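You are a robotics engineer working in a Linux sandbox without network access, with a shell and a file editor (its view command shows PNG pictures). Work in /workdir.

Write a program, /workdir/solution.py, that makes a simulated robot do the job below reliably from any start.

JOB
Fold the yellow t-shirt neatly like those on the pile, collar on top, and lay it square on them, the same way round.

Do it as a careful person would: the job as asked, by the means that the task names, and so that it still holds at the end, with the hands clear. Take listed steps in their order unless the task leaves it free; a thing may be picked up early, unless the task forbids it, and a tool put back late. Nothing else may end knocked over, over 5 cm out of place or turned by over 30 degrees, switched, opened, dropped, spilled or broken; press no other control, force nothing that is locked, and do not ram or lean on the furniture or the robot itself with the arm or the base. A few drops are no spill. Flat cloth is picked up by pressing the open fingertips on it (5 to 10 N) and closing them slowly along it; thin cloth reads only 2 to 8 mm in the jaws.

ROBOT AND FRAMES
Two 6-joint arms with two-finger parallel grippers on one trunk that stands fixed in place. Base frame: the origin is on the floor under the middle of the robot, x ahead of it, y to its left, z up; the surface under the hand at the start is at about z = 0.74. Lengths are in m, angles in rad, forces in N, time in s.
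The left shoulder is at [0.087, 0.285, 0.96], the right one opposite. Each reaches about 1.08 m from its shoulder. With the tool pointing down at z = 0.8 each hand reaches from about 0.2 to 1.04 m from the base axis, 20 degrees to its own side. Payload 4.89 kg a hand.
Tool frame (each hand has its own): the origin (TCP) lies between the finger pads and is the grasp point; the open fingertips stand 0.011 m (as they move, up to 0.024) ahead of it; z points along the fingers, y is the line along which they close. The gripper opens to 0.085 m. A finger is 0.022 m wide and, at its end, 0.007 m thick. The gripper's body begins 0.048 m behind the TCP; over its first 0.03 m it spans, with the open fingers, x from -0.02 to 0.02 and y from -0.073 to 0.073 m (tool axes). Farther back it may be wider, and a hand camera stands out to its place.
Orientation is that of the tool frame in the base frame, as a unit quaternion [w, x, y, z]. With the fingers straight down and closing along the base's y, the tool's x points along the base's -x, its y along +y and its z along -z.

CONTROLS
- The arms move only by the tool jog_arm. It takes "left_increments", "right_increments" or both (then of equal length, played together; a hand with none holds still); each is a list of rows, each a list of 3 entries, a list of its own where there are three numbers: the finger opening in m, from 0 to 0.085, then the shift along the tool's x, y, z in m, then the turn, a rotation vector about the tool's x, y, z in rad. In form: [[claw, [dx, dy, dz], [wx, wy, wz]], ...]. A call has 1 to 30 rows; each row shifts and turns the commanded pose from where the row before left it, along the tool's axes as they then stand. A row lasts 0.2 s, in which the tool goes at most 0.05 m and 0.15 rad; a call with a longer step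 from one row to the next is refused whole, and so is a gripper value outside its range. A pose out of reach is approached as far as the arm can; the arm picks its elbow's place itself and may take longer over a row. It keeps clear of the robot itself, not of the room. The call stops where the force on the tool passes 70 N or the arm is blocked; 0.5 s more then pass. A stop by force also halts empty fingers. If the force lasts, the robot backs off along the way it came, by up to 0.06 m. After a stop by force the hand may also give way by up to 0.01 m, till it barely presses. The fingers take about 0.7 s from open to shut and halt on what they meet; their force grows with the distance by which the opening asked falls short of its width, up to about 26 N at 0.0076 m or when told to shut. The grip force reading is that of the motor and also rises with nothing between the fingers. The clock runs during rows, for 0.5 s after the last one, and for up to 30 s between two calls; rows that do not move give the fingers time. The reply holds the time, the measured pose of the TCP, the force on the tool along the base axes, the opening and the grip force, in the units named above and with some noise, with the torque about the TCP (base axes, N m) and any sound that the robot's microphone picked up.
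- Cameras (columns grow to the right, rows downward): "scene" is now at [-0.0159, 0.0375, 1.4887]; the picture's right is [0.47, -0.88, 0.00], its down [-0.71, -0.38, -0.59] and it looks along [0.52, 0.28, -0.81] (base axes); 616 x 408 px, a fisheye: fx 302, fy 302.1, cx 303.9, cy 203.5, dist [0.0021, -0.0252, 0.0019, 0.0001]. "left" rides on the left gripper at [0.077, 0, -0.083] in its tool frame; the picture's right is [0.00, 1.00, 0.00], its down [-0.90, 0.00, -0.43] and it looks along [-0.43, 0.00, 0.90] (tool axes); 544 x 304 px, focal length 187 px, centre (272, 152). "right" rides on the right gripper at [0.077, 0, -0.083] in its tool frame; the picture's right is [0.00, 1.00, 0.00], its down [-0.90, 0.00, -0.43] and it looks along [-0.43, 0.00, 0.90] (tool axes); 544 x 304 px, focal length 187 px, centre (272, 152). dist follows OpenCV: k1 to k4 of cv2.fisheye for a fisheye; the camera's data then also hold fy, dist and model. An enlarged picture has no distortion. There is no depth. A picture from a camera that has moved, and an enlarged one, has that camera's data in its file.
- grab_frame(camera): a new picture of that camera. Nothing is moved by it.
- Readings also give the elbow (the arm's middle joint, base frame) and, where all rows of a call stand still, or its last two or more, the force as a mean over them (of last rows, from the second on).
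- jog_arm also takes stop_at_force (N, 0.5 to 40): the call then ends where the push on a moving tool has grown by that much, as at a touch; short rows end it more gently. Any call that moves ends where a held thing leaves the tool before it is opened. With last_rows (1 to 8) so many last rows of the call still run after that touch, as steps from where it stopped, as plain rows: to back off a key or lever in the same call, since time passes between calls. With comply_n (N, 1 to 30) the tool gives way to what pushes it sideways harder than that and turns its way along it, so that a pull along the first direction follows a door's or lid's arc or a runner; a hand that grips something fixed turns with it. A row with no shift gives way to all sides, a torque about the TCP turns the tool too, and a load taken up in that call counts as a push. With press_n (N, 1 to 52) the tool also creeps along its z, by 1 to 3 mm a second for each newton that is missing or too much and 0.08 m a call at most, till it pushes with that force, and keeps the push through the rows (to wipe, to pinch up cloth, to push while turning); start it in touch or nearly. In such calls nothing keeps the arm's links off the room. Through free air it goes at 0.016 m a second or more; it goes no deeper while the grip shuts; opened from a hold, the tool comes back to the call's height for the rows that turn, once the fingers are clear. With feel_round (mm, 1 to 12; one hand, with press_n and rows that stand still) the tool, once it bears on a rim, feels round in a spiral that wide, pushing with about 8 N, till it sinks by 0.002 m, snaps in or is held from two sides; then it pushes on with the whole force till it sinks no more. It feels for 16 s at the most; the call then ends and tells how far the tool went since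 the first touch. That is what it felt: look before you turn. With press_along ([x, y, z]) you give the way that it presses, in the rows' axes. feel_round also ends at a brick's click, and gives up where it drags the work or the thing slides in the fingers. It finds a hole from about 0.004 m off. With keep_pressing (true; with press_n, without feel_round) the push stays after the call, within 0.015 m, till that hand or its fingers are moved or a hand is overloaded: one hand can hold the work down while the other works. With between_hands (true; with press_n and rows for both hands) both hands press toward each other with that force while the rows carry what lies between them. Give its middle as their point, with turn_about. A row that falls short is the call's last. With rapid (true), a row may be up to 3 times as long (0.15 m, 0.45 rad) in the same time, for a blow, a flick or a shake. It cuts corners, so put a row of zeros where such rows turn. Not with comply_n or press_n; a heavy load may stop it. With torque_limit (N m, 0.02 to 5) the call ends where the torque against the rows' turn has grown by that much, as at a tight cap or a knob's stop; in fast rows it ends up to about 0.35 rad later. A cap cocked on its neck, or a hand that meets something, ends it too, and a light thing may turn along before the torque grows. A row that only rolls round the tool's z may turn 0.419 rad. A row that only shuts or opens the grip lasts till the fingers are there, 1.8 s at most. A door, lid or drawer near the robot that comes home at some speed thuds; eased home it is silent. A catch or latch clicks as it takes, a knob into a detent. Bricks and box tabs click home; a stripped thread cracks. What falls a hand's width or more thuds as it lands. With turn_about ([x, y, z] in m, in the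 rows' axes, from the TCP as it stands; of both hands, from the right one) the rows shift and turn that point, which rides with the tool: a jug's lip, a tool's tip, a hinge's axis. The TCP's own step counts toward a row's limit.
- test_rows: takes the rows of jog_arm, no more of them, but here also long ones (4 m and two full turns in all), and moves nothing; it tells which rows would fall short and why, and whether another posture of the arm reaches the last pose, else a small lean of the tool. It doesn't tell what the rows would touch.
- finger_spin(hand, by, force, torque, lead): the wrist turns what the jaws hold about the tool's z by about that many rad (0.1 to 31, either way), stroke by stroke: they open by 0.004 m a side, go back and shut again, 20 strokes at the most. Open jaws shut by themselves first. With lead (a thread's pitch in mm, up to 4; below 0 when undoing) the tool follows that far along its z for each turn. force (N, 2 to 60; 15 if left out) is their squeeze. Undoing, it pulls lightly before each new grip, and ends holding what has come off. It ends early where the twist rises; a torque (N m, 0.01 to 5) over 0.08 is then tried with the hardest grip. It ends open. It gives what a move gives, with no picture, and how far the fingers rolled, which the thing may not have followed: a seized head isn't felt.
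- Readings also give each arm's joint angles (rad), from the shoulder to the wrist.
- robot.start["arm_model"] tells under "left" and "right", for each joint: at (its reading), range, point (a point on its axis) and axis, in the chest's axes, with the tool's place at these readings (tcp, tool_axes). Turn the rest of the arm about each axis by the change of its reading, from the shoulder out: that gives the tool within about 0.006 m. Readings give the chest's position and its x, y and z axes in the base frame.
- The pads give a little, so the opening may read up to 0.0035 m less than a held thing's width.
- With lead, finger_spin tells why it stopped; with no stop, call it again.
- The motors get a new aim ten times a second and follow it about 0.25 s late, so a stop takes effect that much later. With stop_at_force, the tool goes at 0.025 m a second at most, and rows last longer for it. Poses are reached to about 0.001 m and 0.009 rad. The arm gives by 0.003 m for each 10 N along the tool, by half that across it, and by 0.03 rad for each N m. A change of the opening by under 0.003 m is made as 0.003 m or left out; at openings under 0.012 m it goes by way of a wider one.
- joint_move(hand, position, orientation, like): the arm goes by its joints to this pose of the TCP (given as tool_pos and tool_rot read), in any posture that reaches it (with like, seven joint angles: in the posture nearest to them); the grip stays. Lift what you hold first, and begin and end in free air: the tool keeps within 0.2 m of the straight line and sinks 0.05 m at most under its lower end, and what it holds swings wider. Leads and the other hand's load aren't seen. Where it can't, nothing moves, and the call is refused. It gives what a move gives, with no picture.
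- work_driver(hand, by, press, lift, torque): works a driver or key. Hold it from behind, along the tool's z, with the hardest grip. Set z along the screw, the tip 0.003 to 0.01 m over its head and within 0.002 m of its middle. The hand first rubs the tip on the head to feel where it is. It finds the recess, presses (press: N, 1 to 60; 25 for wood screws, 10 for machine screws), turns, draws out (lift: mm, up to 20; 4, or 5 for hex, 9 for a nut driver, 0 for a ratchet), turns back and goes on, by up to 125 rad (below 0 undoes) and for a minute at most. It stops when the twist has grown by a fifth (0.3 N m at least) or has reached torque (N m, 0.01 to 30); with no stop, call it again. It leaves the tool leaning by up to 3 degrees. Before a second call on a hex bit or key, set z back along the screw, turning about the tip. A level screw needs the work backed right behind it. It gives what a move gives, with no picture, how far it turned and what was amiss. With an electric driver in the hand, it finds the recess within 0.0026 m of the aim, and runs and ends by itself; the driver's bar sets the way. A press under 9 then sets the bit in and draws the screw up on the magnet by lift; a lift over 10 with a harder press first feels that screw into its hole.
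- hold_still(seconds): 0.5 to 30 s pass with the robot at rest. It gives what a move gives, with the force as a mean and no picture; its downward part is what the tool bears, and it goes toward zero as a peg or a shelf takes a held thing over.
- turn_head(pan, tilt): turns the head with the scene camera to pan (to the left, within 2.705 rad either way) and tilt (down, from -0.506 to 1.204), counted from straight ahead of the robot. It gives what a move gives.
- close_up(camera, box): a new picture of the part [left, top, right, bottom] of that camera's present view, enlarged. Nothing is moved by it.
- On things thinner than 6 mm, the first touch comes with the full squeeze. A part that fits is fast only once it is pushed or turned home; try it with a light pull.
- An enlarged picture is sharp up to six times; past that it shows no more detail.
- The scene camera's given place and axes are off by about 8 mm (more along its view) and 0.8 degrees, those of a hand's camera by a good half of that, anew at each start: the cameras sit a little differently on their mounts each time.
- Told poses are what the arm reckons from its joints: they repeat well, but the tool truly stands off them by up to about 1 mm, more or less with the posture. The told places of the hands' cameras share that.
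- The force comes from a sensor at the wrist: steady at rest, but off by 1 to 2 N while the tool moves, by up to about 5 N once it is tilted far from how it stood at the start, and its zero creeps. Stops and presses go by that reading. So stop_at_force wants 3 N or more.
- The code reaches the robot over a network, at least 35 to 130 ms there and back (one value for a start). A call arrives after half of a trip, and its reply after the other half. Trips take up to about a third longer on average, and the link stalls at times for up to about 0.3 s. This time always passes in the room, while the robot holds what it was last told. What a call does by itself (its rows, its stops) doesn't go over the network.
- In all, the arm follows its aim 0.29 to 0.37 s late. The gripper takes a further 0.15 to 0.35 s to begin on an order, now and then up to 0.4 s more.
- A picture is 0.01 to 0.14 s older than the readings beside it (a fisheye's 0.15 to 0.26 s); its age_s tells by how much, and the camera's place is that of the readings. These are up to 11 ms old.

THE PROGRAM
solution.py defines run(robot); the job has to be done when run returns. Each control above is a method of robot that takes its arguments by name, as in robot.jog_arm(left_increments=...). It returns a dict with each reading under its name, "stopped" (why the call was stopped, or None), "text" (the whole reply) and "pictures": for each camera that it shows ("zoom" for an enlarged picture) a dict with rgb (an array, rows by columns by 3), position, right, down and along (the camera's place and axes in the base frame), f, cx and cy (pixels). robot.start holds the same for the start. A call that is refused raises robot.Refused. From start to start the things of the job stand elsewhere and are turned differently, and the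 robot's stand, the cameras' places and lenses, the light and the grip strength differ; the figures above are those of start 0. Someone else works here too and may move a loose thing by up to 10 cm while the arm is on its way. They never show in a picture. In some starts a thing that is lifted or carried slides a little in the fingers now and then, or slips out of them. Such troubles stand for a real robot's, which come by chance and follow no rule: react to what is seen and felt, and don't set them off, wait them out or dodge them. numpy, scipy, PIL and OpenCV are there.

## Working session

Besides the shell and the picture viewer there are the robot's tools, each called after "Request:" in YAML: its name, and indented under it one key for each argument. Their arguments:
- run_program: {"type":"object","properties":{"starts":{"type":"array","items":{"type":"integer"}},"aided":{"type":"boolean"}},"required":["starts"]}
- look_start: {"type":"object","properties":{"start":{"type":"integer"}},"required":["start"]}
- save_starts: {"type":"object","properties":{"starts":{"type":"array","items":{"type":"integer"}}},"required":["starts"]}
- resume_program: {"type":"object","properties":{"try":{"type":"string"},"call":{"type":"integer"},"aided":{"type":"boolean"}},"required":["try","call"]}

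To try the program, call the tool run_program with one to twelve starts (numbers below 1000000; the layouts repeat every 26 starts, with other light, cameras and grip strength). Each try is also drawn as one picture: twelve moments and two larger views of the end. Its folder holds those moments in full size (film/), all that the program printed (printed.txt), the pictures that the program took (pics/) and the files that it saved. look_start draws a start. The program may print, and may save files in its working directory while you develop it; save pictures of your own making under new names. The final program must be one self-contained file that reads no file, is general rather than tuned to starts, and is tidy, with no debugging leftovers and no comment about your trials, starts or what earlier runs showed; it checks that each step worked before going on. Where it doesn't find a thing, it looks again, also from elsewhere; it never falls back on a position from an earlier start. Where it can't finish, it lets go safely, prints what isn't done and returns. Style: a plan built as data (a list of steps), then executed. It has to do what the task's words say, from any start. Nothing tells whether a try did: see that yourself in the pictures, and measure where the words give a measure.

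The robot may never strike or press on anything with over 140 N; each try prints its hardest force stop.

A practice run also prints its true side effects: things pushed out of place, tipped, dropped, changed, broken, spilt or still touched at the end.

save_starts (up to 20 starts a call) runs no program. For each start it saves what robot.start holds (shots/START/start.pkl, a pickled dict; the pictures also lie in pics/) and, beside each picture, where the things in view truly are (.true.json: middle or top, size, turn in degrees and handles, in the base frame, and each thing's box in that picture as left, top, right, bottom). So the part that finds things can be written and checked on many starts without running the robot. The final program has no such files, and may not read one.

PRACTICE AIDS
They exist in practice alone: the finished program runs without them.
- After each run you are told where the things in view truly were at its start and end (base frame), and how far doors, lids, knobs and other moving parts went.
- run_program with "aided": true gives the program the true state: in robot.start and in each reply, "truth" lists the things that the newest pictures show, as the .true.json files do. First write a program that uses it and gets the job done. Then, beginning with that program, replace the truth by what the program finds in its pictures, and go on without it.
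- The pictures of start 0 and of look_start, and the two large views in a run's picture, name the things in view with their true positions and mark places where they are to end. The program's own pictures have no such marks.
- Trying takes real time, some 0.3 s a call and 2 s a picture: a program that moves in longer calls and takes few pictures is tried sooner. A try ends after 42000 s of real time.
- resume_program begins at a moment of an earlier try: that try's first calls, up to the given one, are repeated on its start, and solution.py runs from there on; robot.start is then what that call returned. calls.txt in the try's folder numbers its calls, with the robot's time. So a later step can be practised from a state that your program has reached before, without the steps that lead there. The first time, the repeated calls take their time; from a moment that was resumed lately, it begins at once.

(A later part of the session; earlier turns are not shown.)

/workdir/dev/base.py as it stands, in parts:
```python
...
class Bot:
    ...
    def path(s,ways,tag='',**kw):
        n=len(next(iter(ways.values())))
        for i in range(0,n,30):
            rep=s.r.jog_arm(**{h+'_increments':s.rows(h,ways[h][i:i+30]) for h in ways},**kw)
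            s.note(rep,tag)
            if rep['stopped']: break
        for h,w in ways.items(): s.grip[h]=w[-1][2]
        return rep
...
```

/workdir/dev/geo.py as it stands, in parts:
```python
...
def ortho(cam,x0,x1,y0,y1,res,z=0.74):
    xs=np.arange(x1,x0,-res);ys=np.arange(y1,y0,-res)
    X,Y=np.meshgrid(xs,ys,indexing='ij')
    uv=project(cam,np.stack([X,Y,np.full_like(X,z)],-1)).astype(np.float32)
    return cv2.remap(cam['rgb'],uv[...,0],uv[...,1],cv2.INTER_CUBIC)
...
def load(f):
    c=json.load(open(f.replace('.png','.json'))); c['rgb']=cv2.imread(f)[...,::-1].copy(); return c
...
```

```bash
cd /workdir; cat solution.py; cat dev/geo.py; cat dev/m.py dev/zs.py dev/o.py
```

```text
import sys,os
sys.path.insert(0,'/workdir/dev')
from base import *
V={ # d, hem closing, opening, inset, fold tilt, half, transfer closing, transfer opening
3:(-1,'u',0.03,0.012,0.6,'hem','u',0.05),
29:(-1,'u',0.03,0.012,0.0,'collar','u',0.05),
55:(-1,'v',0.03,0.012,0.6,'hem','v',0.04),
81:(-1,'v',0.04,0.012,0.6,'collar','v',0.04),
107:(1,'u',0.03,0.012,0.6,'hem','u',0.07),
133:(1,'v',0.03,0.012,0.3,'collar','u',0.07),
159:(-1,'d',0.04,0.008,0.6,'hem','u',0.035),
185:(1,'d',0.025,0.010,0.6,'collar','u',0.035),
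211:(-1,'u',0.04,0.020,0.3,'hem','u',0.05),
237:(-1,'d',0.03,0.006,0.8,'collar','u',0.05)}
def seq(*ps): return {h:[p[h] for p in ps] for h in ps[0]}
def run(robot):
    d,hc,op,inset,ft,half,tc,top_=V[START()]
    b=Bot(robot)
    t=tee(robot.start); c=np.array(t['centre']); oc=np.array(t['own_corners'])
    robot.turn_head(pan=0.0,tilt=0.75)
    L=oc[2]; u=unit(at(L-c,0)); gl=L-0.005*u
    b.go(right=([0.55,-0.35,0.95],down(np.pi/2),0.04),left=(at(gl,0.9),down(ang(u)+np.pi),0.04))
    grab(b,{'left':(gl,down(ang(u)+np.pi))},0.04,0.002)
    Ln=0.45; RL,RR=down(-np.pi/2),down(np.pi/2)
    b.go(left=[(at(gl,1.0),),([0.6,-0.15,1.20],RL),([0.6,-0.15,TZ+Ln-0.03],),([0.6,-0.18+0.4*Ln,TZ+0.6*Ln],RL),([0.6,-0.18+1.0*Ln,0.80],RL)],tag='drag')
    b.zoom_at('scene',[0.6,0.05,0.76],100)
    oc=b.corners(); gr=oc[3]+0.012*ey
    grab(b,{'right':(gr,RR)},0.035,0.002)
    w=np.linalg.norm((b.pose['left'][0]-b.pose['right'][0])[:2])/2-0.005
    cy=-0.02
    def pair(x,z,w,RL,RR,g=None): return dict(left=T([x,cy+w,z],RL,g),right=T([x,cy-w,z],RR,g))
    x0,x1=(0.45,0.76) if d<0 else (0.80,0.48)
    b.go(**seq(pair(0.6,0.95,w,RL,RR),pair(x0,TZ+0.33,w,RL,RR),pair(x0-d*0.08,TZ+0.24,w,RL,RR),pair(x1,TZ+0.03,w,RL,RR),pair(x1,TZ+0.03,w,RL,RR,0.04),pair(x1,0.9,w+0.02,RL,RR)),tag='sleeves')
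    tp=top(b,[0.62,cy])
    oc=b.corners(); A,B=(oc[0],oc[1]) if oc[0,1]>oc[1,1] else (oc[1],oc[0])
    v=unit(at(A-B,0)); u=np.array([v[1],-v[0],0]); u*=np.sign(u@(np.array(b.tee['centre'])-A))
    g={}
    y0={'u':np.pi/2,'v':0,'d':np.pi/4*(-d)}[hc]
    if hc=='d' and d>0: y0=3*np.pi/4
    iu,iv={'u':(inset,0.014),'v':(0.014,inset),'d':(inset+0.004,inset+0.004)}[hc]
    for h,p in(('left',A),('right',B)):
        s=SIDE[h]; g[h]=(p+iu*u-s*iv*v,down(ang(v)-np.pi/2-s*y0))
    grab(b,g,op)
    w=np.linalg.norm((g['left'][0]-g['right'][0])[:2])/2+0.002
    RL,RR=down(-y0),down(y0); RLt,RRt=tip(RL,ex,0.7),tip(RR,ex,0.7)
    xe=0.41; Ln=0.41
    xm=(A[0]+B[0])/2
    b.go(**seq(pair(xm+u[0]*0.05,0.95,w,RL,RR),pair(xe+Ln+0.04,TZ+Ln+0.03,w,RLt,RRt)),tag='hemlift')
    b.zoom_at('scene',[xe+Ln,cy,1.0],110)
    b.go(**seq(pair(xe+Ln-0.04,TZ+Ln-0.04,w,RLt,RRt),pair(xe+0.17,TZ+0.17,w,RLt,RRt),pair(xe+0.04,TZ+0.04,w,RLt,RRt),pair(xe,TZ+0.016,w,RLt,RRt),pair(xe,TZ+0.016,w,RLt,RRt,0.025),pair(xe-0.04,TZ+0.04,w,RLt,RRt),pair(xe-0.04,0.88,w+0.02,RL,RR)),tag='hemlay')
    tp=top(b,[0.62,cy])
    oc=b.corners(); o=at((oc[0]+oc[1])/2,0); u=unit(at(np.array(b.tee['neck'])-o,0)); v=np.array([-u[1],u[0],0])
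    U,W=(tp.outline-o)@u,(tp.outline-o)@v; u0=np.median(U[(abs(W)<0.08)&(U<0.1)]); o=o+u0*u; U=U-u0; Ltot=U.max()
    log('length',Ltot,'width',W.min(),W.max())
    F=0.088
    for s in(1,-1):
        far,near=('left','right') if s>0 else ('right','left')
        k=np.argmax(np.where((U>0.24),s*W+0.3*U,-1)); uf=min(U[k]-0.015,0.36)
        edge=lambda uu:np.max(s*W[abs(U-uu)<0.006])
        pts={near:(0.035,edge(0.035)-inset),far:(uf,edge(uf)-inset)}
        log('side',s,pts)
        R=down(ang(u)); P=lambda a,l,z:at(o+a*u+s*l*v,TZ+z)
        grab(b,{h:(P(a,l,0),R) for h,(a,l) in pts.items()},op)
        st=[]
        for f in(0.2,0.4,0.6,0.8,1):
            st.append({h:T(P(a,F+(l-F)*np.cos(f*np.pi),0.003+0.013*f+0.7*(l-F)*np.sin(f*np.pi)),tip(R,s*v,ft*f)) for h,(a,l) in pts.items()})
        Rt=tip(R,s*v,ft)
        st.append({h:(None,None,0.02) for h in pts})
        st.append({h:T(P(a,2*F-l-0.025,0.035),Rt) for h,(a,l) in pts.items()})
        st.append({h:T(P(a,2*F-l-0.025,0.12),R) for h,(a,l) in pts.items()})
        b.go(**seq(*st),tag='side')
        if s>0: b.zoom_at('scene',[0.62,cy,0.75],100)
    tp=top(b,[0.62,cy],zz=0.752)
    U,W=(tp.outline-o)@u,(tp.outline-o)@v
    uF=Ltot-0.222; P=lambda a,l,z:at(o+a*u+l*v,TZ+z)
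    RR_={h:down(ang(u)-SIDE[h]*np.pi/2) for h in SIDE}; lat=0.066
    if half=='hem': ua={h:np.min(U[abs(W-SIDE[h]*lat)<0.008])+inset for h in SIDE}; sg=-1
    else: ua={h:np.max(U[abs(W-SIDE[h]*lat)<0.008])-inset for h in SIDE}; sg=1
    grab(b,{h:(P(ua[h],SIDE[h]*lat,0),RR_[h]) for h in SIDE},op+0.005,0.002)
    st=[]
    for f in(0.15,0.3,0.45,0.6,0.75,0.9,1):
        st.append({h:T(P(uF+(ua[h]-uF)*np.cos(f*np.pi),SIDE[h]*lat,0.004+0.024*f+0.65*abs(ua[h]-uF)*np.sin(f*np.pi)),tip(RR_[h],sg*u,0.8*f)) for h in SIDE})
    st.append({h:(None,None,0.025) for h in SIDE})
    st.append({h:T(P(2*uF-ua[h]-sg*0.035,SIDE[h]*lat,0.05),tip(RR_[h],sg*u,0.8)) for h in SIDE})
    st.append({h:T(P(2*uF-ua[h]-sg*0.035,SIDE[h]*(lat+0.03),0.14),RR_[h]) for h in SIDE})
    b.go(**seq(*st),tag='half')
    tp=top(b,[0.66,cy],'right',zz=0.756)
    U,W=(tp.outline-o)@u,(tp.outline-o)@v
    k=abs(W)<0.02
    ue=U[k].min()+0.012 if half=='hem' else U[k].max()-0.012
    if tc=='v': ue-=sg*0.005
    y=ang(u)-np.pi/2 if tc=='u' else ang(u)-np.pi*0.85
    if tc=='v': y=ang(u)
    grab(b,{'right':(P(ue,0,0),down(y))},top_,0.003)
    pc=np.array([0.545,-0.665,0.782]); ph=np.radians(1); pu=np.array([np.cos(ph),np.sin(ph),0])
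    turn=np.pi if tc=='u' else -np.pi
    y2=y+turn+ph-ang(u)
    gp=P(ue,0,0)
    b.go(right=[T(at(gp-sg*u*0.05,0.87),down(y)),T(at(gp-sg*u*0.2,1.0),down(y))],tag='tlift')
    b.zoom_at('scene',at(gp-sg*u*0.2,0.9),80)
    b.go(right=[T([0.65,-0.35,1.05],down((y+y2)/2)),T(at(pc+pu*0.13,1.04),down(y2))],tag='carry')
    b.r.turn_head(pan=-0.5,tilt=0.8); b.zoom_at('scene',at(pc+pu*0.13,0.92),80)
    R=down(y2); Rt=tip(R,pu,0.7)
    b.go(right=[T(at(pc+pu*0.07,0.97),R),T(at(pc-pu*0.03,0.87),tip(R,pu,0.4)),T(at(pc-pu*0.10,0.802),Rt),(None,None,0.035),T(at(pc-pu*0.145,0.81),Rt),T(at(pc-pu*0.15,0.95),R)],tag='place')
    b.go(right=([pc[0]+0.02,pc[1],1.08],down(0,-0.25),0.085)); b.pic('right'); b.zoom('right',[272-130,20,272+130,210])
    b.go(right=([pc[0]-0.02,pc[1]+0.22,0.86],down(-np.pi/2,0.6),0.085)); b.pic('right'); b.zoom('right',[272-130,20,272+130,210])
import numpy as np,cv2
def project(cam,P):
    P=np.asarray(P,float)
    d=P-np.asarray(cam['position'])
    x=d@np.asarray(cam['right']);y=d@np.asarray(cam['down']);z=d@np.asarray(cam['along'])
    if cam.get('model')=='fisheye':
        r=np.hypot(x,y)+1e-12;th=np.arctan2(r,z);k=cam['dist']
        td=th*(1+k[0]*th**2+k[1]*th**4+k[2]*th**6+k[3]*th**8)
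        u=cam['cx']+cam['f']*td*x/r;v=cam['cy']+cam['fy']*td*y/r
        bad=th>1.3
    else:
        zz=np.maximum(z,1e-6)
        u=cam['cx']+cam['f']*x/zz;v=cam['cy']+cam['f']*y/zz;bad=z<=0.01
    u=np.where(bad,-1e4,u);v=np.where(bad,-1e4,v)
    return np.stack([u,v],-1)
def ortho(cam,x0,x1,y0,y1,res,z=0.74):
    xs=np.arange(x1,x0,-res);ys=np.arange(y1,y0,-res)
    X,Y=np.meshgrid(xs,ys,indexing='ij')
    uv=project(cam,np.stack([X,Y,np.full_like(X,z)],-1)).astype(np.float32)
    return cv2.remap(cam['rgb'],uv[...,0],uv[...,1],cv2.INTER_CUBIC)
import json
def load(f):
    c=json.load(open(f.replace('.png','.json'))); c['rgb']=cv2.imread(f)[...,::-1].copy(); return c
def grid(im,x1,y1,res,step=0.05):
    im=im.copy();H,W=im.shape[:2]
    for k in range(-40,60):
        v=k*step; r=int(round((x1-v)/res)); c=int(round((y1-v)/res))
        if 0<=r<H: im[r,::4]=0; cv2.putText(im,f'{v:.2f}',(0,r-2),0,0.35,(0,0,0),1)
        if 0<=c<W: im[::4,c]=0; cv2.putText(im,f'{v:.2f}',(c+2,H-3),0,0.35,(0,0,0),1)
    return im
#!/usr/bin/env python3
"""montage: m.py cols height files..."""
import sys,cv2,numpy as np
cols=int(sys.argv[1]);H=int(sys.argv[2]);fs=sys.argv[3:]
ims=[]
for f in fs:
    a=cv2.imread(f)
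    if a is None: print('missing',f);continue
    s=H/a.shape[0]
    a=cv2.resize(a,None,fx=s,fy=s,interpolation=cv2.INTER_AREA if s<1 else cv2.INTER_CUBIC)
    t=f.replace('runs/','').replace('/pics','').replace('.png','').replace('start','s')
    cv2.putText(a,t,(4,14),0,0.45,(0,0,0),3);cv2.putText(a,t,(4,14),0,0.45,(255,255,255),1)
    ims.append(a)
rows=[np.hstack([i[:H] for i in ims[k:k+cols]]) for k in range(0,len(ims),cols)]
W=max(r.shape[1] for r in rows)
g=np.vstack([np.pad(r,((0,0),(0,W-r.shape[1]),(0,0))) for r in rows])
cv2.imwrite('/workdir/dev/v.png',g);print(g.shape)
import sys,cv2,numpy as np,glob
# zs.py height pattern run...
H=int(sys.argv[1]);pat=sys.argv[2];rows=[]
for r in sys.argv[3:]:
    ims=[]
    for f in sorted(sum([glob.glob(f'{r}/{p}') for p in pat.split(',')],[])):
        a=cv2.imread(f);s=H/a.shape[0]
        if a.shape[1]==544 and 'zoom' in f: a=a[:,70:-70]
        a=cv2.resize(a,(int(a.shape[1]*s),H),interpolation=cv2.INTER_AREA if s<1 else cv2.INTER_CUBIC)
        t=f.replace('runs/','').replace('/pics','').replace('.png','').replace('start','s')
        cv2.putText(a,t,(4,14),0,0.45,(0,0,0),3);cv2.putText(a,t,(4,14),0,0.45,(255,255,255),1);ims.append(a)
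    if ims: rows.append(np.hstack(ims))
W=max(r.shape[1] for r in rows)
g=np.vstack([np.pad(r,((0,0),(0,W-r.shape[1]),(0,0))) for r in rows])
cv2.imwrite('/workdir/dev/v.png',g);print(g.shape)
import sys; sys.path.insert(0,'/workdir/dev')
from geo import *
# o.py cx cy half z files
cx,cy,hf,z=map(float,sys.argv[1:5]); res=2*hf/620
ims=[grid(ortho(load(f),cx-hf,cx+hf,cy-hf,cy+hf,res,z)[:620,:620],cx+hf,cy+hf,res) for f in sys.argv[5:]]
while len(ims)%3 and len(ims)>3: ims.append(ims[0]*0)
cv2.imwrite('/workdir/dev/v.png',np.vstack([np.hstack(ims[i:i+3]) for i in range(0,len(ims),3)])[...,::-1])
```

```bash
cd /workdir; cat runs/008_start29/calls.txt | head -60; ls runs/008_start29 runs/008_start29/pics; cat runs/008_start29/log.txt | cut -c1-260 | head -50; python dev/zs.py 300 'pics/*zoom.png' runs/008_start29 runs/008_start211 runs/008_start237
```

```text
1 1.2 s turn_head
2 4.3 s jog_arm
3 5.8 s jog_arm
4 8.2 s jog_arm
5 14.7 s jog_arm
6 14.8 s grab_frame
7 14.8 s close_up
8 17.3 s jog_arm
9 19.6 s jog_arm
10 25.9 s jog_arm
11 29.1 s jog_arm
12 29.1 s grab_frame
13 29.2 s close_up
14 32.9 s jog_arm
15 36.1 s jog_arm
16 39.6 s jog_arm
17 39.7 s grab_frame
18 39.7 s close_up
19 46.3 s jog_arm
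20 49.4 s jog_arm
21 49.5 s grab_frame
22 49.5 s close_up
23 53.8 s jog_arm
24 56.1 s jog_arm
25 59.5 s jog_arm
26 59.6 s grab_frame
27 59.7 s close_up
28 61.4 s jog_arm
29 62.0 s jog_arm
30 62.6 s jog_arm
31 65.5 s jog_arm
32 65.5 s grab_frame
33 65.6 s close_up
34 69.5 s jog_arm
35 75.9 s jog_arm
36 81.8 s jog_arm
37 84.9 s jog_arm
38 85.0 s grab_frame
39 85.0 s close_up
40 88.7 s jog_arm
41 92.0 s jog_arm
42 94.2 s jog_arm
43 94.3 s grab_frame
44 94.4 s close_up
45 99.8 s jog_arm
46 101.2 s turn_head
47 101.3 s grab_frame
48 101.3 s close_up
49 106.4 s jog_arm
50 109.5 s jog_arm
51 109.6 s grab_frame
52 109.6 s close_up
53 113.1 s jog_arm
54 113.2 s grab_frame
55 113.2 s close_up
runs/008_start29:
calls.txt
film
film.png
log.txt
pics
printed.txt
solution.py

runs/008_start29/pics:
000_left.json
000_left.png
000_right.json
000_right.png
000_scene.json
000_scene.png
008_scene.json
008_scene.png
009_zoom.json
009_zoom.png
015_left.json
015_left.png
016_zoom.json
016_zoom.png
022_scene.json
022_scene.png
023_zoom.json
023_zoom.png
027_left.json
027_left.png
028_zoom.json
028_zoom.png
034_scene.json
034_scene.png
035_zoom.json
035_zoom.png
041_left.json
041_left.png
042_zoom.json
042_zoom.png
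049_right.json
049_right.png
050_zoom.json
050_zoom.png
056_scene.json
056_scene.png
057_zoom.json
057_zoom.png
061_scene.json
061_scene.png
062_zoom.json
062_zoom.png
066_right.json
066_right.png
067_zoom.json
067_zoom.png
069_right.json
069_right.png
070_zoom.json
070_zoom.png
[    6] t=4.3  l:[0.549 0.153 0.9  ] F[0.1, 1.0, 0.4] w0.04 r:[ 0.55 -0.35  0.95] F[1.2, -0.2, -0.5] w0.04
[   14] t=5.8 above l:[0.548 0.154 0.784] F[0.0, 0.5, 0.4] w0.04 r:[ 0.55  -0.35   0.951] F[1.0, -0.7, 0.0] w0.04
[   67] t=8.2 close l:[0.549 0.154 0.769] F[-0.5, 0.5, 5.9] w0.0072 r:[ 0.55  -0.35   0.951] F[1.0, -0.2, 0.1] w0.04
[  247] t=14.7 drag l:[0.6   0.271 0.799] F[-0.2, -0.5, 0.0] w0.0068 r:[ 0.55 -0.35  0.95] F[0.3, -0.3, 0.0] w0.04
[  251] pic scene {'top_z': 0.802, 'own_corners': [[0.6, -0.078, 0.742], [0.62, 0.059, 0.742], [0.599, 0.281, 0.774], [0.564, -0.135, 0.753]], 'neck': [0.528, 0.117, 0.742], 'lies_open': 0.33}
[  321] t=17.3 above l:[0.599 0.271 0.8  ] F[0.6, -0.2, 0.3] w0.0068 r:[ 0.565 -0.123  0.783] F[-0.1, -0.1, -0.1] w0.0348
[  388] t=19.6 close l:[0.599 0.271 0.799] F[0.7, 0.1, 0.4] w0.0068 r:[ 0.565 -0.124  0.768] F[1.0, 0.3, 3.5] w0.0032
[  537] t=25.9 sleeves l:[0.761 0.193 0.923] F[0.5, 0.2, 0.1] w0.04 r:[ 0.76  -0.233  0.923] F[0.3, 0.4, -1.1] w0.0404
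[  543] t=29.1 view l:[ 0.638 -0.02   1.16 ] F[-0.5, 0.3, 0.5] w0.0852 r:[ 0.421 -0.5    1.051] F[0.5, -0.3, -0.6] w0.0404
[  544] pic left {'top_z': 0.778, 'own_corners': [[0.506, -0.167, 0.752], [0.509, 0.124, 0.744], [0.759, 0.186, 0.748], [0.759, -0.225, 0.754]], 'neck': [0.676, 0.02, 0.746], 'lies_open': 0.64}
[  557] t=32.9 above l:[0.519 0.109 0.784] F[-0.4, 0.7, 0.1] w0.03 r:[ 0.517 -0.153  0.784] F[0.9, 0.1, -0.7] w0.0304
[  628] t=36.1 close l:[0.521 0.11  0.767] F[0.6, 1.0, 5.7] w0.004 r:[ 0.519 -0.153  0.766] F[-0.2, -0.7, 5.0] w0.004
[  697] t=39.6 hemlift l:[0.846 0.113 1.196] F[1.2, 0.8, -0.4] w0.0036 r:[ 0.845 -0.154  1.197] F[-1.9, 0.6, 0.9] w0.004
[  700] pic scene {'top_z': 1.192, 'own_corners': [[0.855, -0.17, 1.184], [0.86, 0.127, 1.174], [0.956, 0.164, 0.865], [0.928, -0.21, 0.87]], 'neck': [0.93, -0.009, 0.788], 'lies_open': 0.2}
[  816] t=46.3 hemlay l:[0.37  0.134 0.902] F[0.0, 0.3, 0.0] w0.0248 r:[ 0.37  -0.174  0.903] F[0.3, 0.4, -0.5] w0.0248
[  822] t=49.4 view l:[ 0.64  -0.019  1.161] F[-0.5, -0.2, 0.8] w0.0852 r:[ 0.419 -0.499  1.05 ] F[0.4, 0.0, -0.4] w0.0248
[  823] pic left {'top_z': 0.771, 'own_corners': [[0.389, -0.171, 0.744], [0.399, 0.133, 0.742], [0.743, 0.123, 0.756], [0.729, -0.162, 0.765]], 'neck': [0.807, -0.009, 0.742], 'lies_open': 0.89}
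[  823] length 0.4294479814455001 width -0.19536888875989353 0.19261424818538997
[  823] side 1 {'right': (0.035, np.float64(0.16046519006397708)), 'left': (np.float64(0.3437616773535373), np.float64(0.17885689400517063))}
[  835] t=53.8 above l:[0.726 0.169 0.782] F[-0.3, 0.2, 0.5] w0.03 r:[0.42  0.141 0.782] F[0.5, 0.0, -0.8] w0.03
[  883] t=56.1 close l:[0.728 0.168 0.768] F[-0.9, -0.1, 5.9] w0.0024 r:[0.42  0.142 0.767] F[1.7, -0.4, 4.4] w0.0024
[  953] t=59.5 side l:[ 0.732 -0.039  0.88 ] F[-0.1, 0.5, -0.6] w0.0204 r:[ 0.423 -0.028  0.882] F[0.3, 0.3, -0.7] w0.0204
[  956] pic scene {'top_z': 0.772, 'own_corners': [[0.385, -0.156, 0.744], [0.403, 0.003, 0.768], [0.747, -0.022, 0.745], [0.722, -0.157, 0.765]], 'neck': [0.804, -0.006, 0.742], 'lies_open': 0.69}
[  957] side -1 {'left': (0.035, np.float64(0.13987558309848716)), 'right': (np.float64(0.3343697569413458), np.float64(0.18112741497079834))}
[  960] t=61.4 above l:[ 0.66  -0.068  0.884] F[0.6, 0.1, 0.5] w0.0304 r:[ 0.499 -0.069  0.885] F[-0.2, 0.4, -0.5] w0.0304
[  961] t=62.0 close l:[ 0.66  -0.068  0.884] F[0.8, 0.3, 0.5] w0.0304 r:[ 0.499 -0.069  0.885] F[0.0, 0.4, -0.6] w0.0304 stops so far: 1 stopped in row 1 (left hand): the arm was blocked (arm near the other arm); the commanded pose is now the measured one
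[  962] t=62.6 side l:[ 0.66  -0.068  0.884] F[0.3, 0.4, 0.4] w0.0272 r:[ 0.499 -0.069  0.885] F[0.0, 0.5, -0.5] w0.018 stops so far: 2 stopped in row 1 (left hand): the arm was blocked (arm near the other arm); the commanded pose is now the measured one
[  968] t=65.5 view l:[ 0.639 -0.02   1.161] F[-0.1, 0.2, 0.6] w0.0852 r:[ 0.419 -0.5    1.05 ] F[0.1, 0.5, -0.2] w0.0204 stops so far: 2
[  969] pic left {'top_z': 0.772, 'own_corners': [[0.385, -0.156, 0.744], [0.403, 0.003, 0.768], [0.747, -0.022, 0.745], [0.722, -0.157, 0.765]], 'neck': [0.804, -0.006, 0.742], 'lies_open': 0.69}
[  982] t=69.5 above l:[0.798 0.057 0.784] F[0.1, 0.2, 1.0] w0.0348 r:[ 0.786 -0.076  0.781] F[-0.2, 0.2, -0.3] w0.0356 stops so far: 2
[ 1127] t=75.9 close l:[0.796 0.057 0.768] F[-0.8, 0.3, 5.6] w0.0028 r:[ 0.786 -0.076  0.767] F[-0.2, -0.4, 1.6] w0.0028 stops so far: 2
[ 1239] t=81.8 half l:[0.355 0.077 0.904] F[0.0, 0.5, -0.3] w0.0252 r:[ 0.373 -0.116  0.904] F[-0.2, 0.3, -0.3] w0.0256 stops so far: 2
[ 1246] t=84.9 view l:[0.418 0.499 1.052] F[-0.3, 0.3, 0.4] w0.0252 r:[ 0.681 -0.021  1.16 ] F[1.1, 0.0, -0.4] w0.0852 stops so far: 2
[ 1247] pic right {'top_z': 0.78, 'own_corners': [[0.394, -0.154, 0.744], [0.408, 0.003, 0.76], [0.502, 0.023, 0.749], [0.536, -0.151, 0.75]], 'neck': [0.378, -0.016, 0.753], 'lies_open': 0.35}
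[ 1260] t=88.7 above l:[0.419 0.499 1.051] F[-0.1, 0.5, -0.2] w0.0252 r:[ 0.471 -0.018  0.783] F[-0.4, 0.2, 0.0] w0.0504 stops so far: 2
[ 1356] t=92.0 close l:[0.419 0.499 1.051] F[-0.1, 0.4, 0.1] w0.0252 r:[ 0.471 -0.017  0.771] F[-0.2, -1.9, 7.5] w0.006 stops so far: 2
[ 1413] t=94.2 tlift l:[0.419 0.499 1.051] F[0.2, -0.5, -0.1] w0.0252 r:[ 0.271 -0.023  1.022] F[-0.2, 0.1, -1.4] w0.006 stops so far: 2
[ 1416] pic scene {'top_z': 1.02, 'own_corners': [[0.373, -0.14, 0.742], [0.376, -0.01, 0.747], [0.261, 0.023, 0.972], [0.225, -0.054, 0.79]], 'neck': [0.26, 0.008, 0.935], 'lies_open': 0.24}
[ 1542] t=99.8 carry l:[0.419 0.499 1.051] F[-0.1, 0.0, 1.1] w0.0252 r:[ 0.678 -0.661  1.063] F[0.1, 0.9, -1.2] w0.0052 stops so far: 2
[ 1587] pic scene {'top_z': 1.059, 'own_corners': [[0.735, -0.552, 0.743], [0.668, -0.564, 0.753], [0.685, -0.7, 1.003], [0.709, -0.6, 0.831]], 'neck': [0.688, -0.693, 0.974], 'lies_open': 0.17}
[ 1717] t=106.4 place l:[0.419 0.499 1.051] F[0.2, 0.6, 0.6] w0.0252 r:[ 0.396 -0.667  0.973] F[-0.2, 0.4, -0.7] w0.0352 stops so far: 2
[ 1724] t=109.5  l:[0.419 0.499 1.051] F[0.3, 0.4, 0.5] w0.0252 r:[ 0.565 -0.664  1.08 ] F[0.8, 0.0, -0.6] w0.0852 stops so far: 2
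[ 1725] pic right {'top_z': 0.846, 'own_corners': [[0.738, -0.579, 0.744], [0.67, -0.571, 0.748], [0.478, -0.713, 0.805], [0.642, -0.602, 0.82]], 'neck': [0.519, -0.686, 0.801], 'lies_open': 0.27}
[ 1733] t=113.1  l:[0.419 0.499 1.051] F[0.1, 0.0, 0.7] w0.0252 r:[ 0.525 -0.445  0.86 ] F[1.8, -2.0, -1.0] w0.0852 stops so far: 2
[ 1734] pic right {'top_z': 0.846, 'own_corners': [[0.738, -0.579, 0.744], [0.67, -0.571, 0.748], [0.478, -0.713, 0.805], [0.642, -0.602, 0.82]], 'neck': [0.519, -0.686, 0.801], 'lies_open': 0.27}
(900, 3888, 3)
```

View /workdir/dev/v.png

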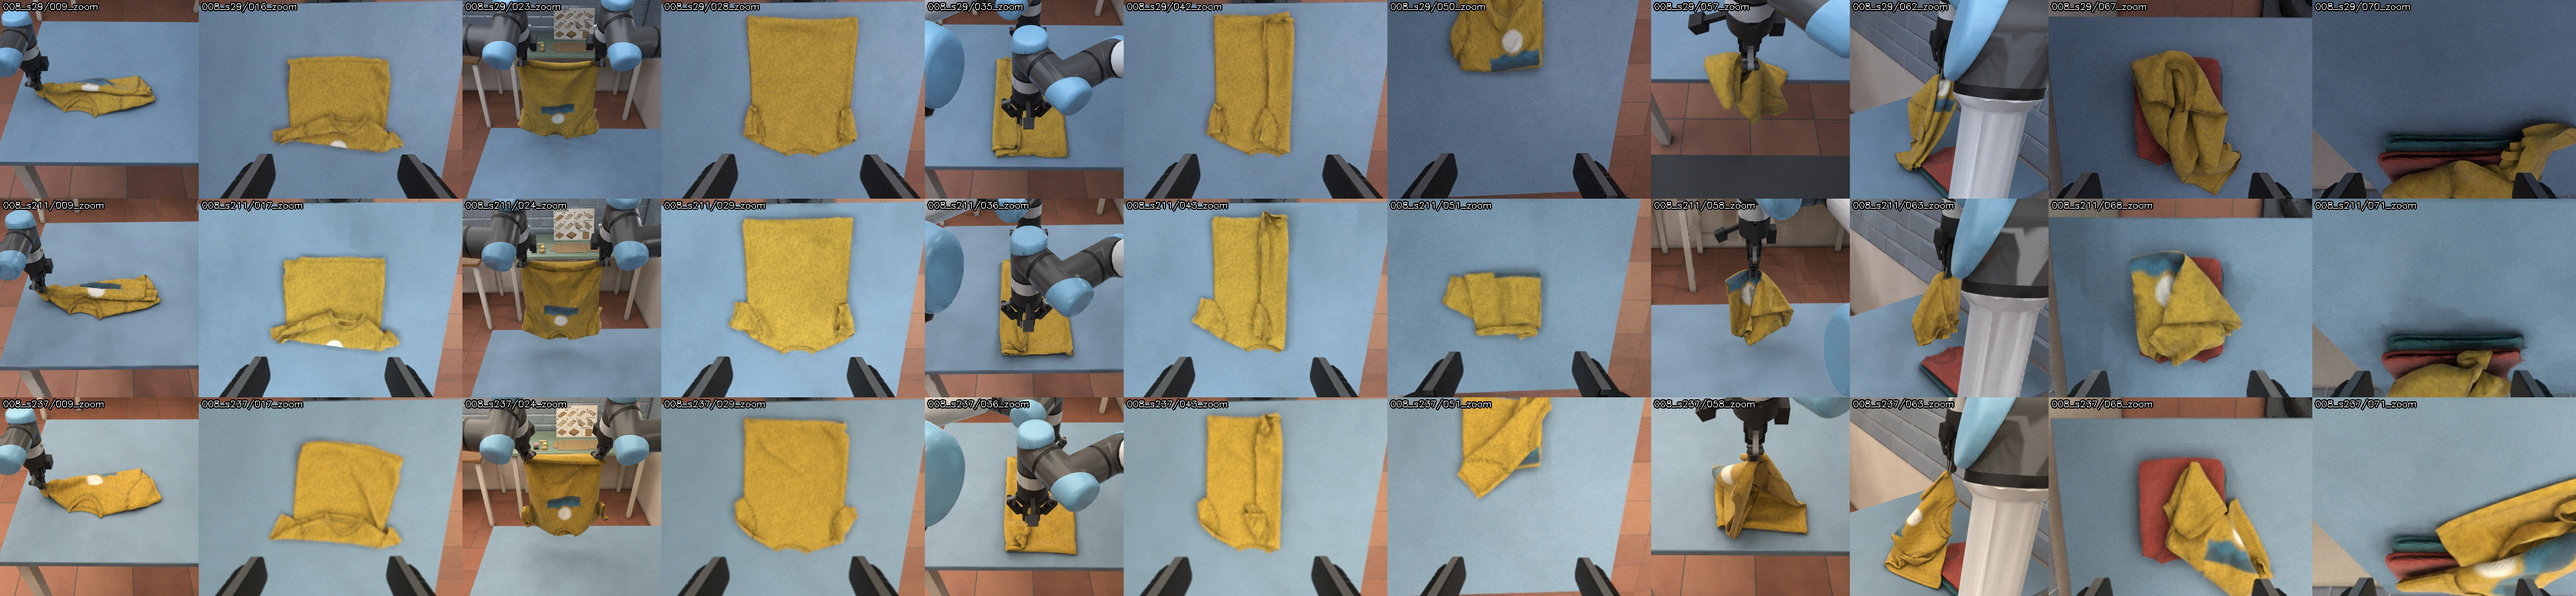

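View /workdir/start0/pics/000_scene.png

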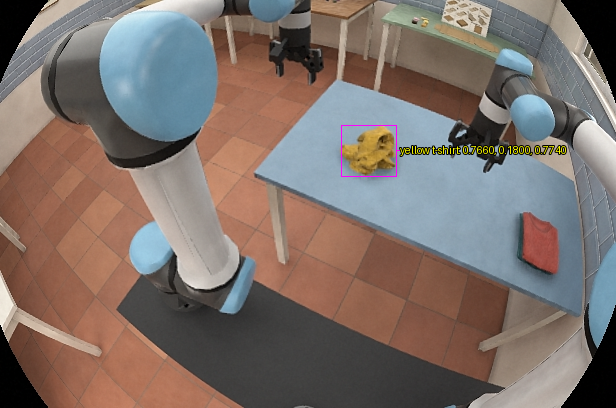

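```bash
cd /workdir; python - <<'E'
import pickle,numpy as np,json,glob
np.set_printoptions(precision=4,suppress=True,linewidth=150)
s=pickle.load(open('shots/3/start.pkl','rb'))
print([k for k in s])
for h in('left','right'):
    m=s['arm_model'][h]; print(h,{k:v for k,v in m.items() if k!='joints'})
    for j in m.get('joints',[]): print(j)
for i in range(26):
    s=pickle.load(open(f'shots/{i}/start.pkl','rb'))
    T={}
    for f in glob.glob(f'shots/{i}/pics/*.true.json'):
        d=json.load(open(f)); d=d if isinstance(d,list) else d.get('things',d)
        for t in d: T[t['name']]=t
    print(i,{k[:12]:(np.round(v.get('centre',v.get('top',[0]))[:2],2).tolist(),v.get('yaw_deg',v.get('yaw'))) for k,v in T.items() if 'shirt' in k}, s['left_tool_pos'],s['right_tool_pos'])
E
```

```text
['stopped', 'text', 'time_s', 'left_tool_pos', 'left_tool_rot', 'left_wrist_force', 'left_wrist_torque', 'left_grip_width', 'left_gripper_force', 'left_joint angles', 'left_elbow', 'right_tool_pos', 'right_tool_rot', 'right_wrist_force', 'right_wrist_torque', 'right_grip_width', 'right_gripper_force', 'right_joint angles', 'right_elbow', 'chest position', 'chest axes', 'head pan, tilt', 'pictures', 'arm_model']
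left {'at': [0.16598, 0.22009, 0.0, 1.67203, 1.89264, 1.57097, 0.16563], 'range': [[-2.96706, 2.96706], [-1.65806, 1.95477], [0.0, 0.0], [0.03491, 2.86234], [-1.15192, 4.76475], [-2.96706, 2.96706], [-3.05433, 3.05433]], 'point': [[0.06, 0.42, 0.0], [0.0372, 0.2839, 0.0], [0.0372, 0.2839, 0.0], [0.1504, 0.3978, 0.4147], [0.5172, 0.3363, 0.2909], [0.4962, 0.2111, 0.2909], [0.5949, 0.1946, 0.191]], 'axis': [[0.0, 0.0, -1.0], [0.1651, 0.9863, 0.0], [0.0, 0.0, 0.0], [0.1651, 0.9863, 0.0], [-0.1651, -0.9863, 0.0], [0.9863, -0.1651, 0.0004], [-0.0004, -0.0002, 1.0]], 'slides': [False, False, False, False, False, False, False], 'tcp': [0.595, 0.1946, 0.0489], 'tool_axes': [[-1.0, 0.0002, -0.0004], [0.0002, 1.0, 0.0002], [0.0004, 0.0002, -1.0]]}
right {'at': [0.08186, 0.06929, 0.0, 1.58511, 1.65457, 1.57045, 0.08255], 'range': [[-2.96706, 2.96706], [-1.65806, 1.95477], [0.0, 0.0], [0.03491, 2.86234], [-1.15192, 4.76475], [-2.96706, 2.96706], [-3.05433, 3.05433]], 'point': [[0.06, -0.42, 0.0], [0.0487, -0.2825, 0.0], [0.0487, -0.2825, 0.0], [0.0887, -0.4106, 0.424], [0.4781, -0.3787, 0.3913], [0.4677, -0.2521, 0.3913], [0.5674, -0.2439, 0.2913]], 'axis': [[0.0, 0.0, 1.0], [-0.0818, 0.9967, 0.0], [0.0, 0.0, 0.0], [-0.0818, 0.9967, 0.0], [0.0818, -0.9967, 0.0], [-0.9967, -0.0818, -0.0002], [0.0001, 0.0003, -1.0]], 'slides': [False, False, False, False, False, False, False], 'tcp': [0.5674, -0.2439, 0.1492], 'tool_axes': [[-1.0, 0.0007, -0.0001], [0.0007, 1.0, 0.0003], [0.0001, 0.0003, -1.0]]}
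0 {'yellow t-shi': ([0.77, 0.18], None)} [0.5928, 0.3882, 1.0947] [0.5878, -0.1014, 1.0305]
1 {'yellow t-shi': ([0.52, 0.02], None)} [0.6148, 0.2891, 1.0217] [0.6777, -0.3602, 1.0526]
2 {'yellow t-shi': ([0.7, -0.2], None)} [0.5538, 0.0863, 1.051] [0.4826, -0.4013, 1.0986]
3 {'yellow t-shi': ([0.59, 0.07], None)} [0.5951, 0.1943, 1.0088] [0.5675, -0.2439, 1.1093]
4 {'yellow t-shi': ([0.59, -0.14], None)} [0.554, 0.0829, 1.0084] [0.6036, -0.3458, 1.0135]
5 {'yellow t-shi': ([0.66, -0.02], None)} [0.6697, 0.2087, 1.0436] [0.5667, -0.3365, 1.0546]
6 {'yellow t-shi': ([0.56, 0.04], None)} [0.6682, 0.2797, 1.0275] [0.5785, -0.2452, 1.0594]
7 {'yellow t-shi': ([0.72, 0.38], None), 'folded red t': ([0.7, -0.32], -89.0), 'folded teal ': ([0.7, -0.31], -91.0)} [0.5411, 0.5596, 1.0204] [0.5604, -0.0089, 1.0309]
8 {'yellow t-shi': ([0.66, -0.01], None)} [0.6002, 0.2802, 1.0281] [0.6751, -0.3633, 1.0888]
9 {'yellow t-shi': ([0.7, -0.01], None)} [0.6412, 0.2016, 1.0087] [0.6522, -0.3852, 1.0977]
10 {'yellow t-shi': ([0.7, -0.1], None)} [0.5479, 0.119, 1.0925] [0.6607, -0.3807, 1.0761]
11 {'yellow t-shi': ([0.54, -0.05], None)} [0.5415, 0.1449, 1.0274] [0.5589, -0.4131, 1.0642]
12 {'yellow t-shi': ([0.7, -0.23], None)} [0.4741, -0.0093, 1.1092] [0.5293, -0.436, 1.0706]
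13 {'yellow t-shi': ([0.5, 0.08], None)} [0.5219, 0.3109, 1.1016] [0.5339, -0.171, 1.079]
14 {'yellow t-shi': ([0.73, 0.1], None)} [0.6112, 0.2924, 1.0242] [0.5717, -0.2344, 1.1064]
15 {'yellow t-shi': ([0.46, 0.12], None)} [0.5456, 0.4618, 1.0152] [0.5532, -0.0899, 1.0047]
16 {'yellow t-shi': ([0.78, 0.0], None)} [0.5424, 0.1408, 1.0575] [0.5761, -0.2616, 1.0525]
17 {'yellow t-shi': ([0.59, 0.1], None)} [0.5623, 0.2877, 1.0419] [0.5482, -0.1169, 1.0982]
18 {'yellow t-shi': ([0.57, 0.03], None)} [0.6327, 0.2641, 1.0622] [0.6204, -0.3258, 1.069]
19 {'yellow t-shi': ([0.68, -0.0], None)} [0.5455, 0.3299, 1.0631] [0.5199, -0.2092, 1.0344]
20 {'yellow t-shi': ([0.74, -0.08], None)} [0.6079, 0.2534, 1.0461] [0.5579, -0.3386, 1.0179]
21 {'yellow t-shi': ([0.65, 0.11], None)} [0.6054, 0.3336, 1.057] [0.5345, -0.1686, 1.0949]
22 {'yellow t-shi': ([0.62, 0.04], None)} [0.7112, 0.3842, 1.0315] [0.5849, -0.3104, 1.0942]
23 {'yellow t-shi': ([0.48, 0.03], None)} [0.5728, 0.2425, 1.0065] [0.5802, -0.2981, 1.0544]
24 {'yellow t-shi': ([0.46, -0.0], None)} [0.5646, 0.3525, 1.0621] [0.528, -0.1879, 1.0558]
25 {'yellow t-shi': ([0.72, 0.04], None)} [0.567, 0.2882, 1.0822] [0.5272, -0.1906, 1.1118]
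```

```bash
cd /workdir; python - <<'E'
import sys; sys.path.insert(0,'dev')
from geo import *
import pickle
ims=[]
for i in range(26):
    s=pickle.load(open(f'shots/{i}/start.pkl','rb')); c=s['pictures']['scene']
    im=ortho(c,0,1.6,-1.2,1.2,0.006)
    im=np.ascontiguousarray(im)
    for x in (0.25,0.5,0.75,1.0): im[int((1.6-x)/0.006),::3]=0
    for y in (-0.5,0,0.5): im[::3,int((1.2-y)/0.006)]=0
    for y in(0.42,-0.42): cv2.circle(im,(int((1.2-y)/0.006),int((1.6-0.06)/0.006)),int(0.95/0.006),(255,255,255),1)
    cv2.putText(im,str(i),(5,20),0,0.7,(255,255,0),2); ims.append(im)
ims+= [ims[0]*0]*4
cv2.imwrite('dev/v.png',np.vstack([np.hstack(ims[i:i+5]) for i in range(0,30,5)])[...,::-1])
E
```

```text
(no output)
```

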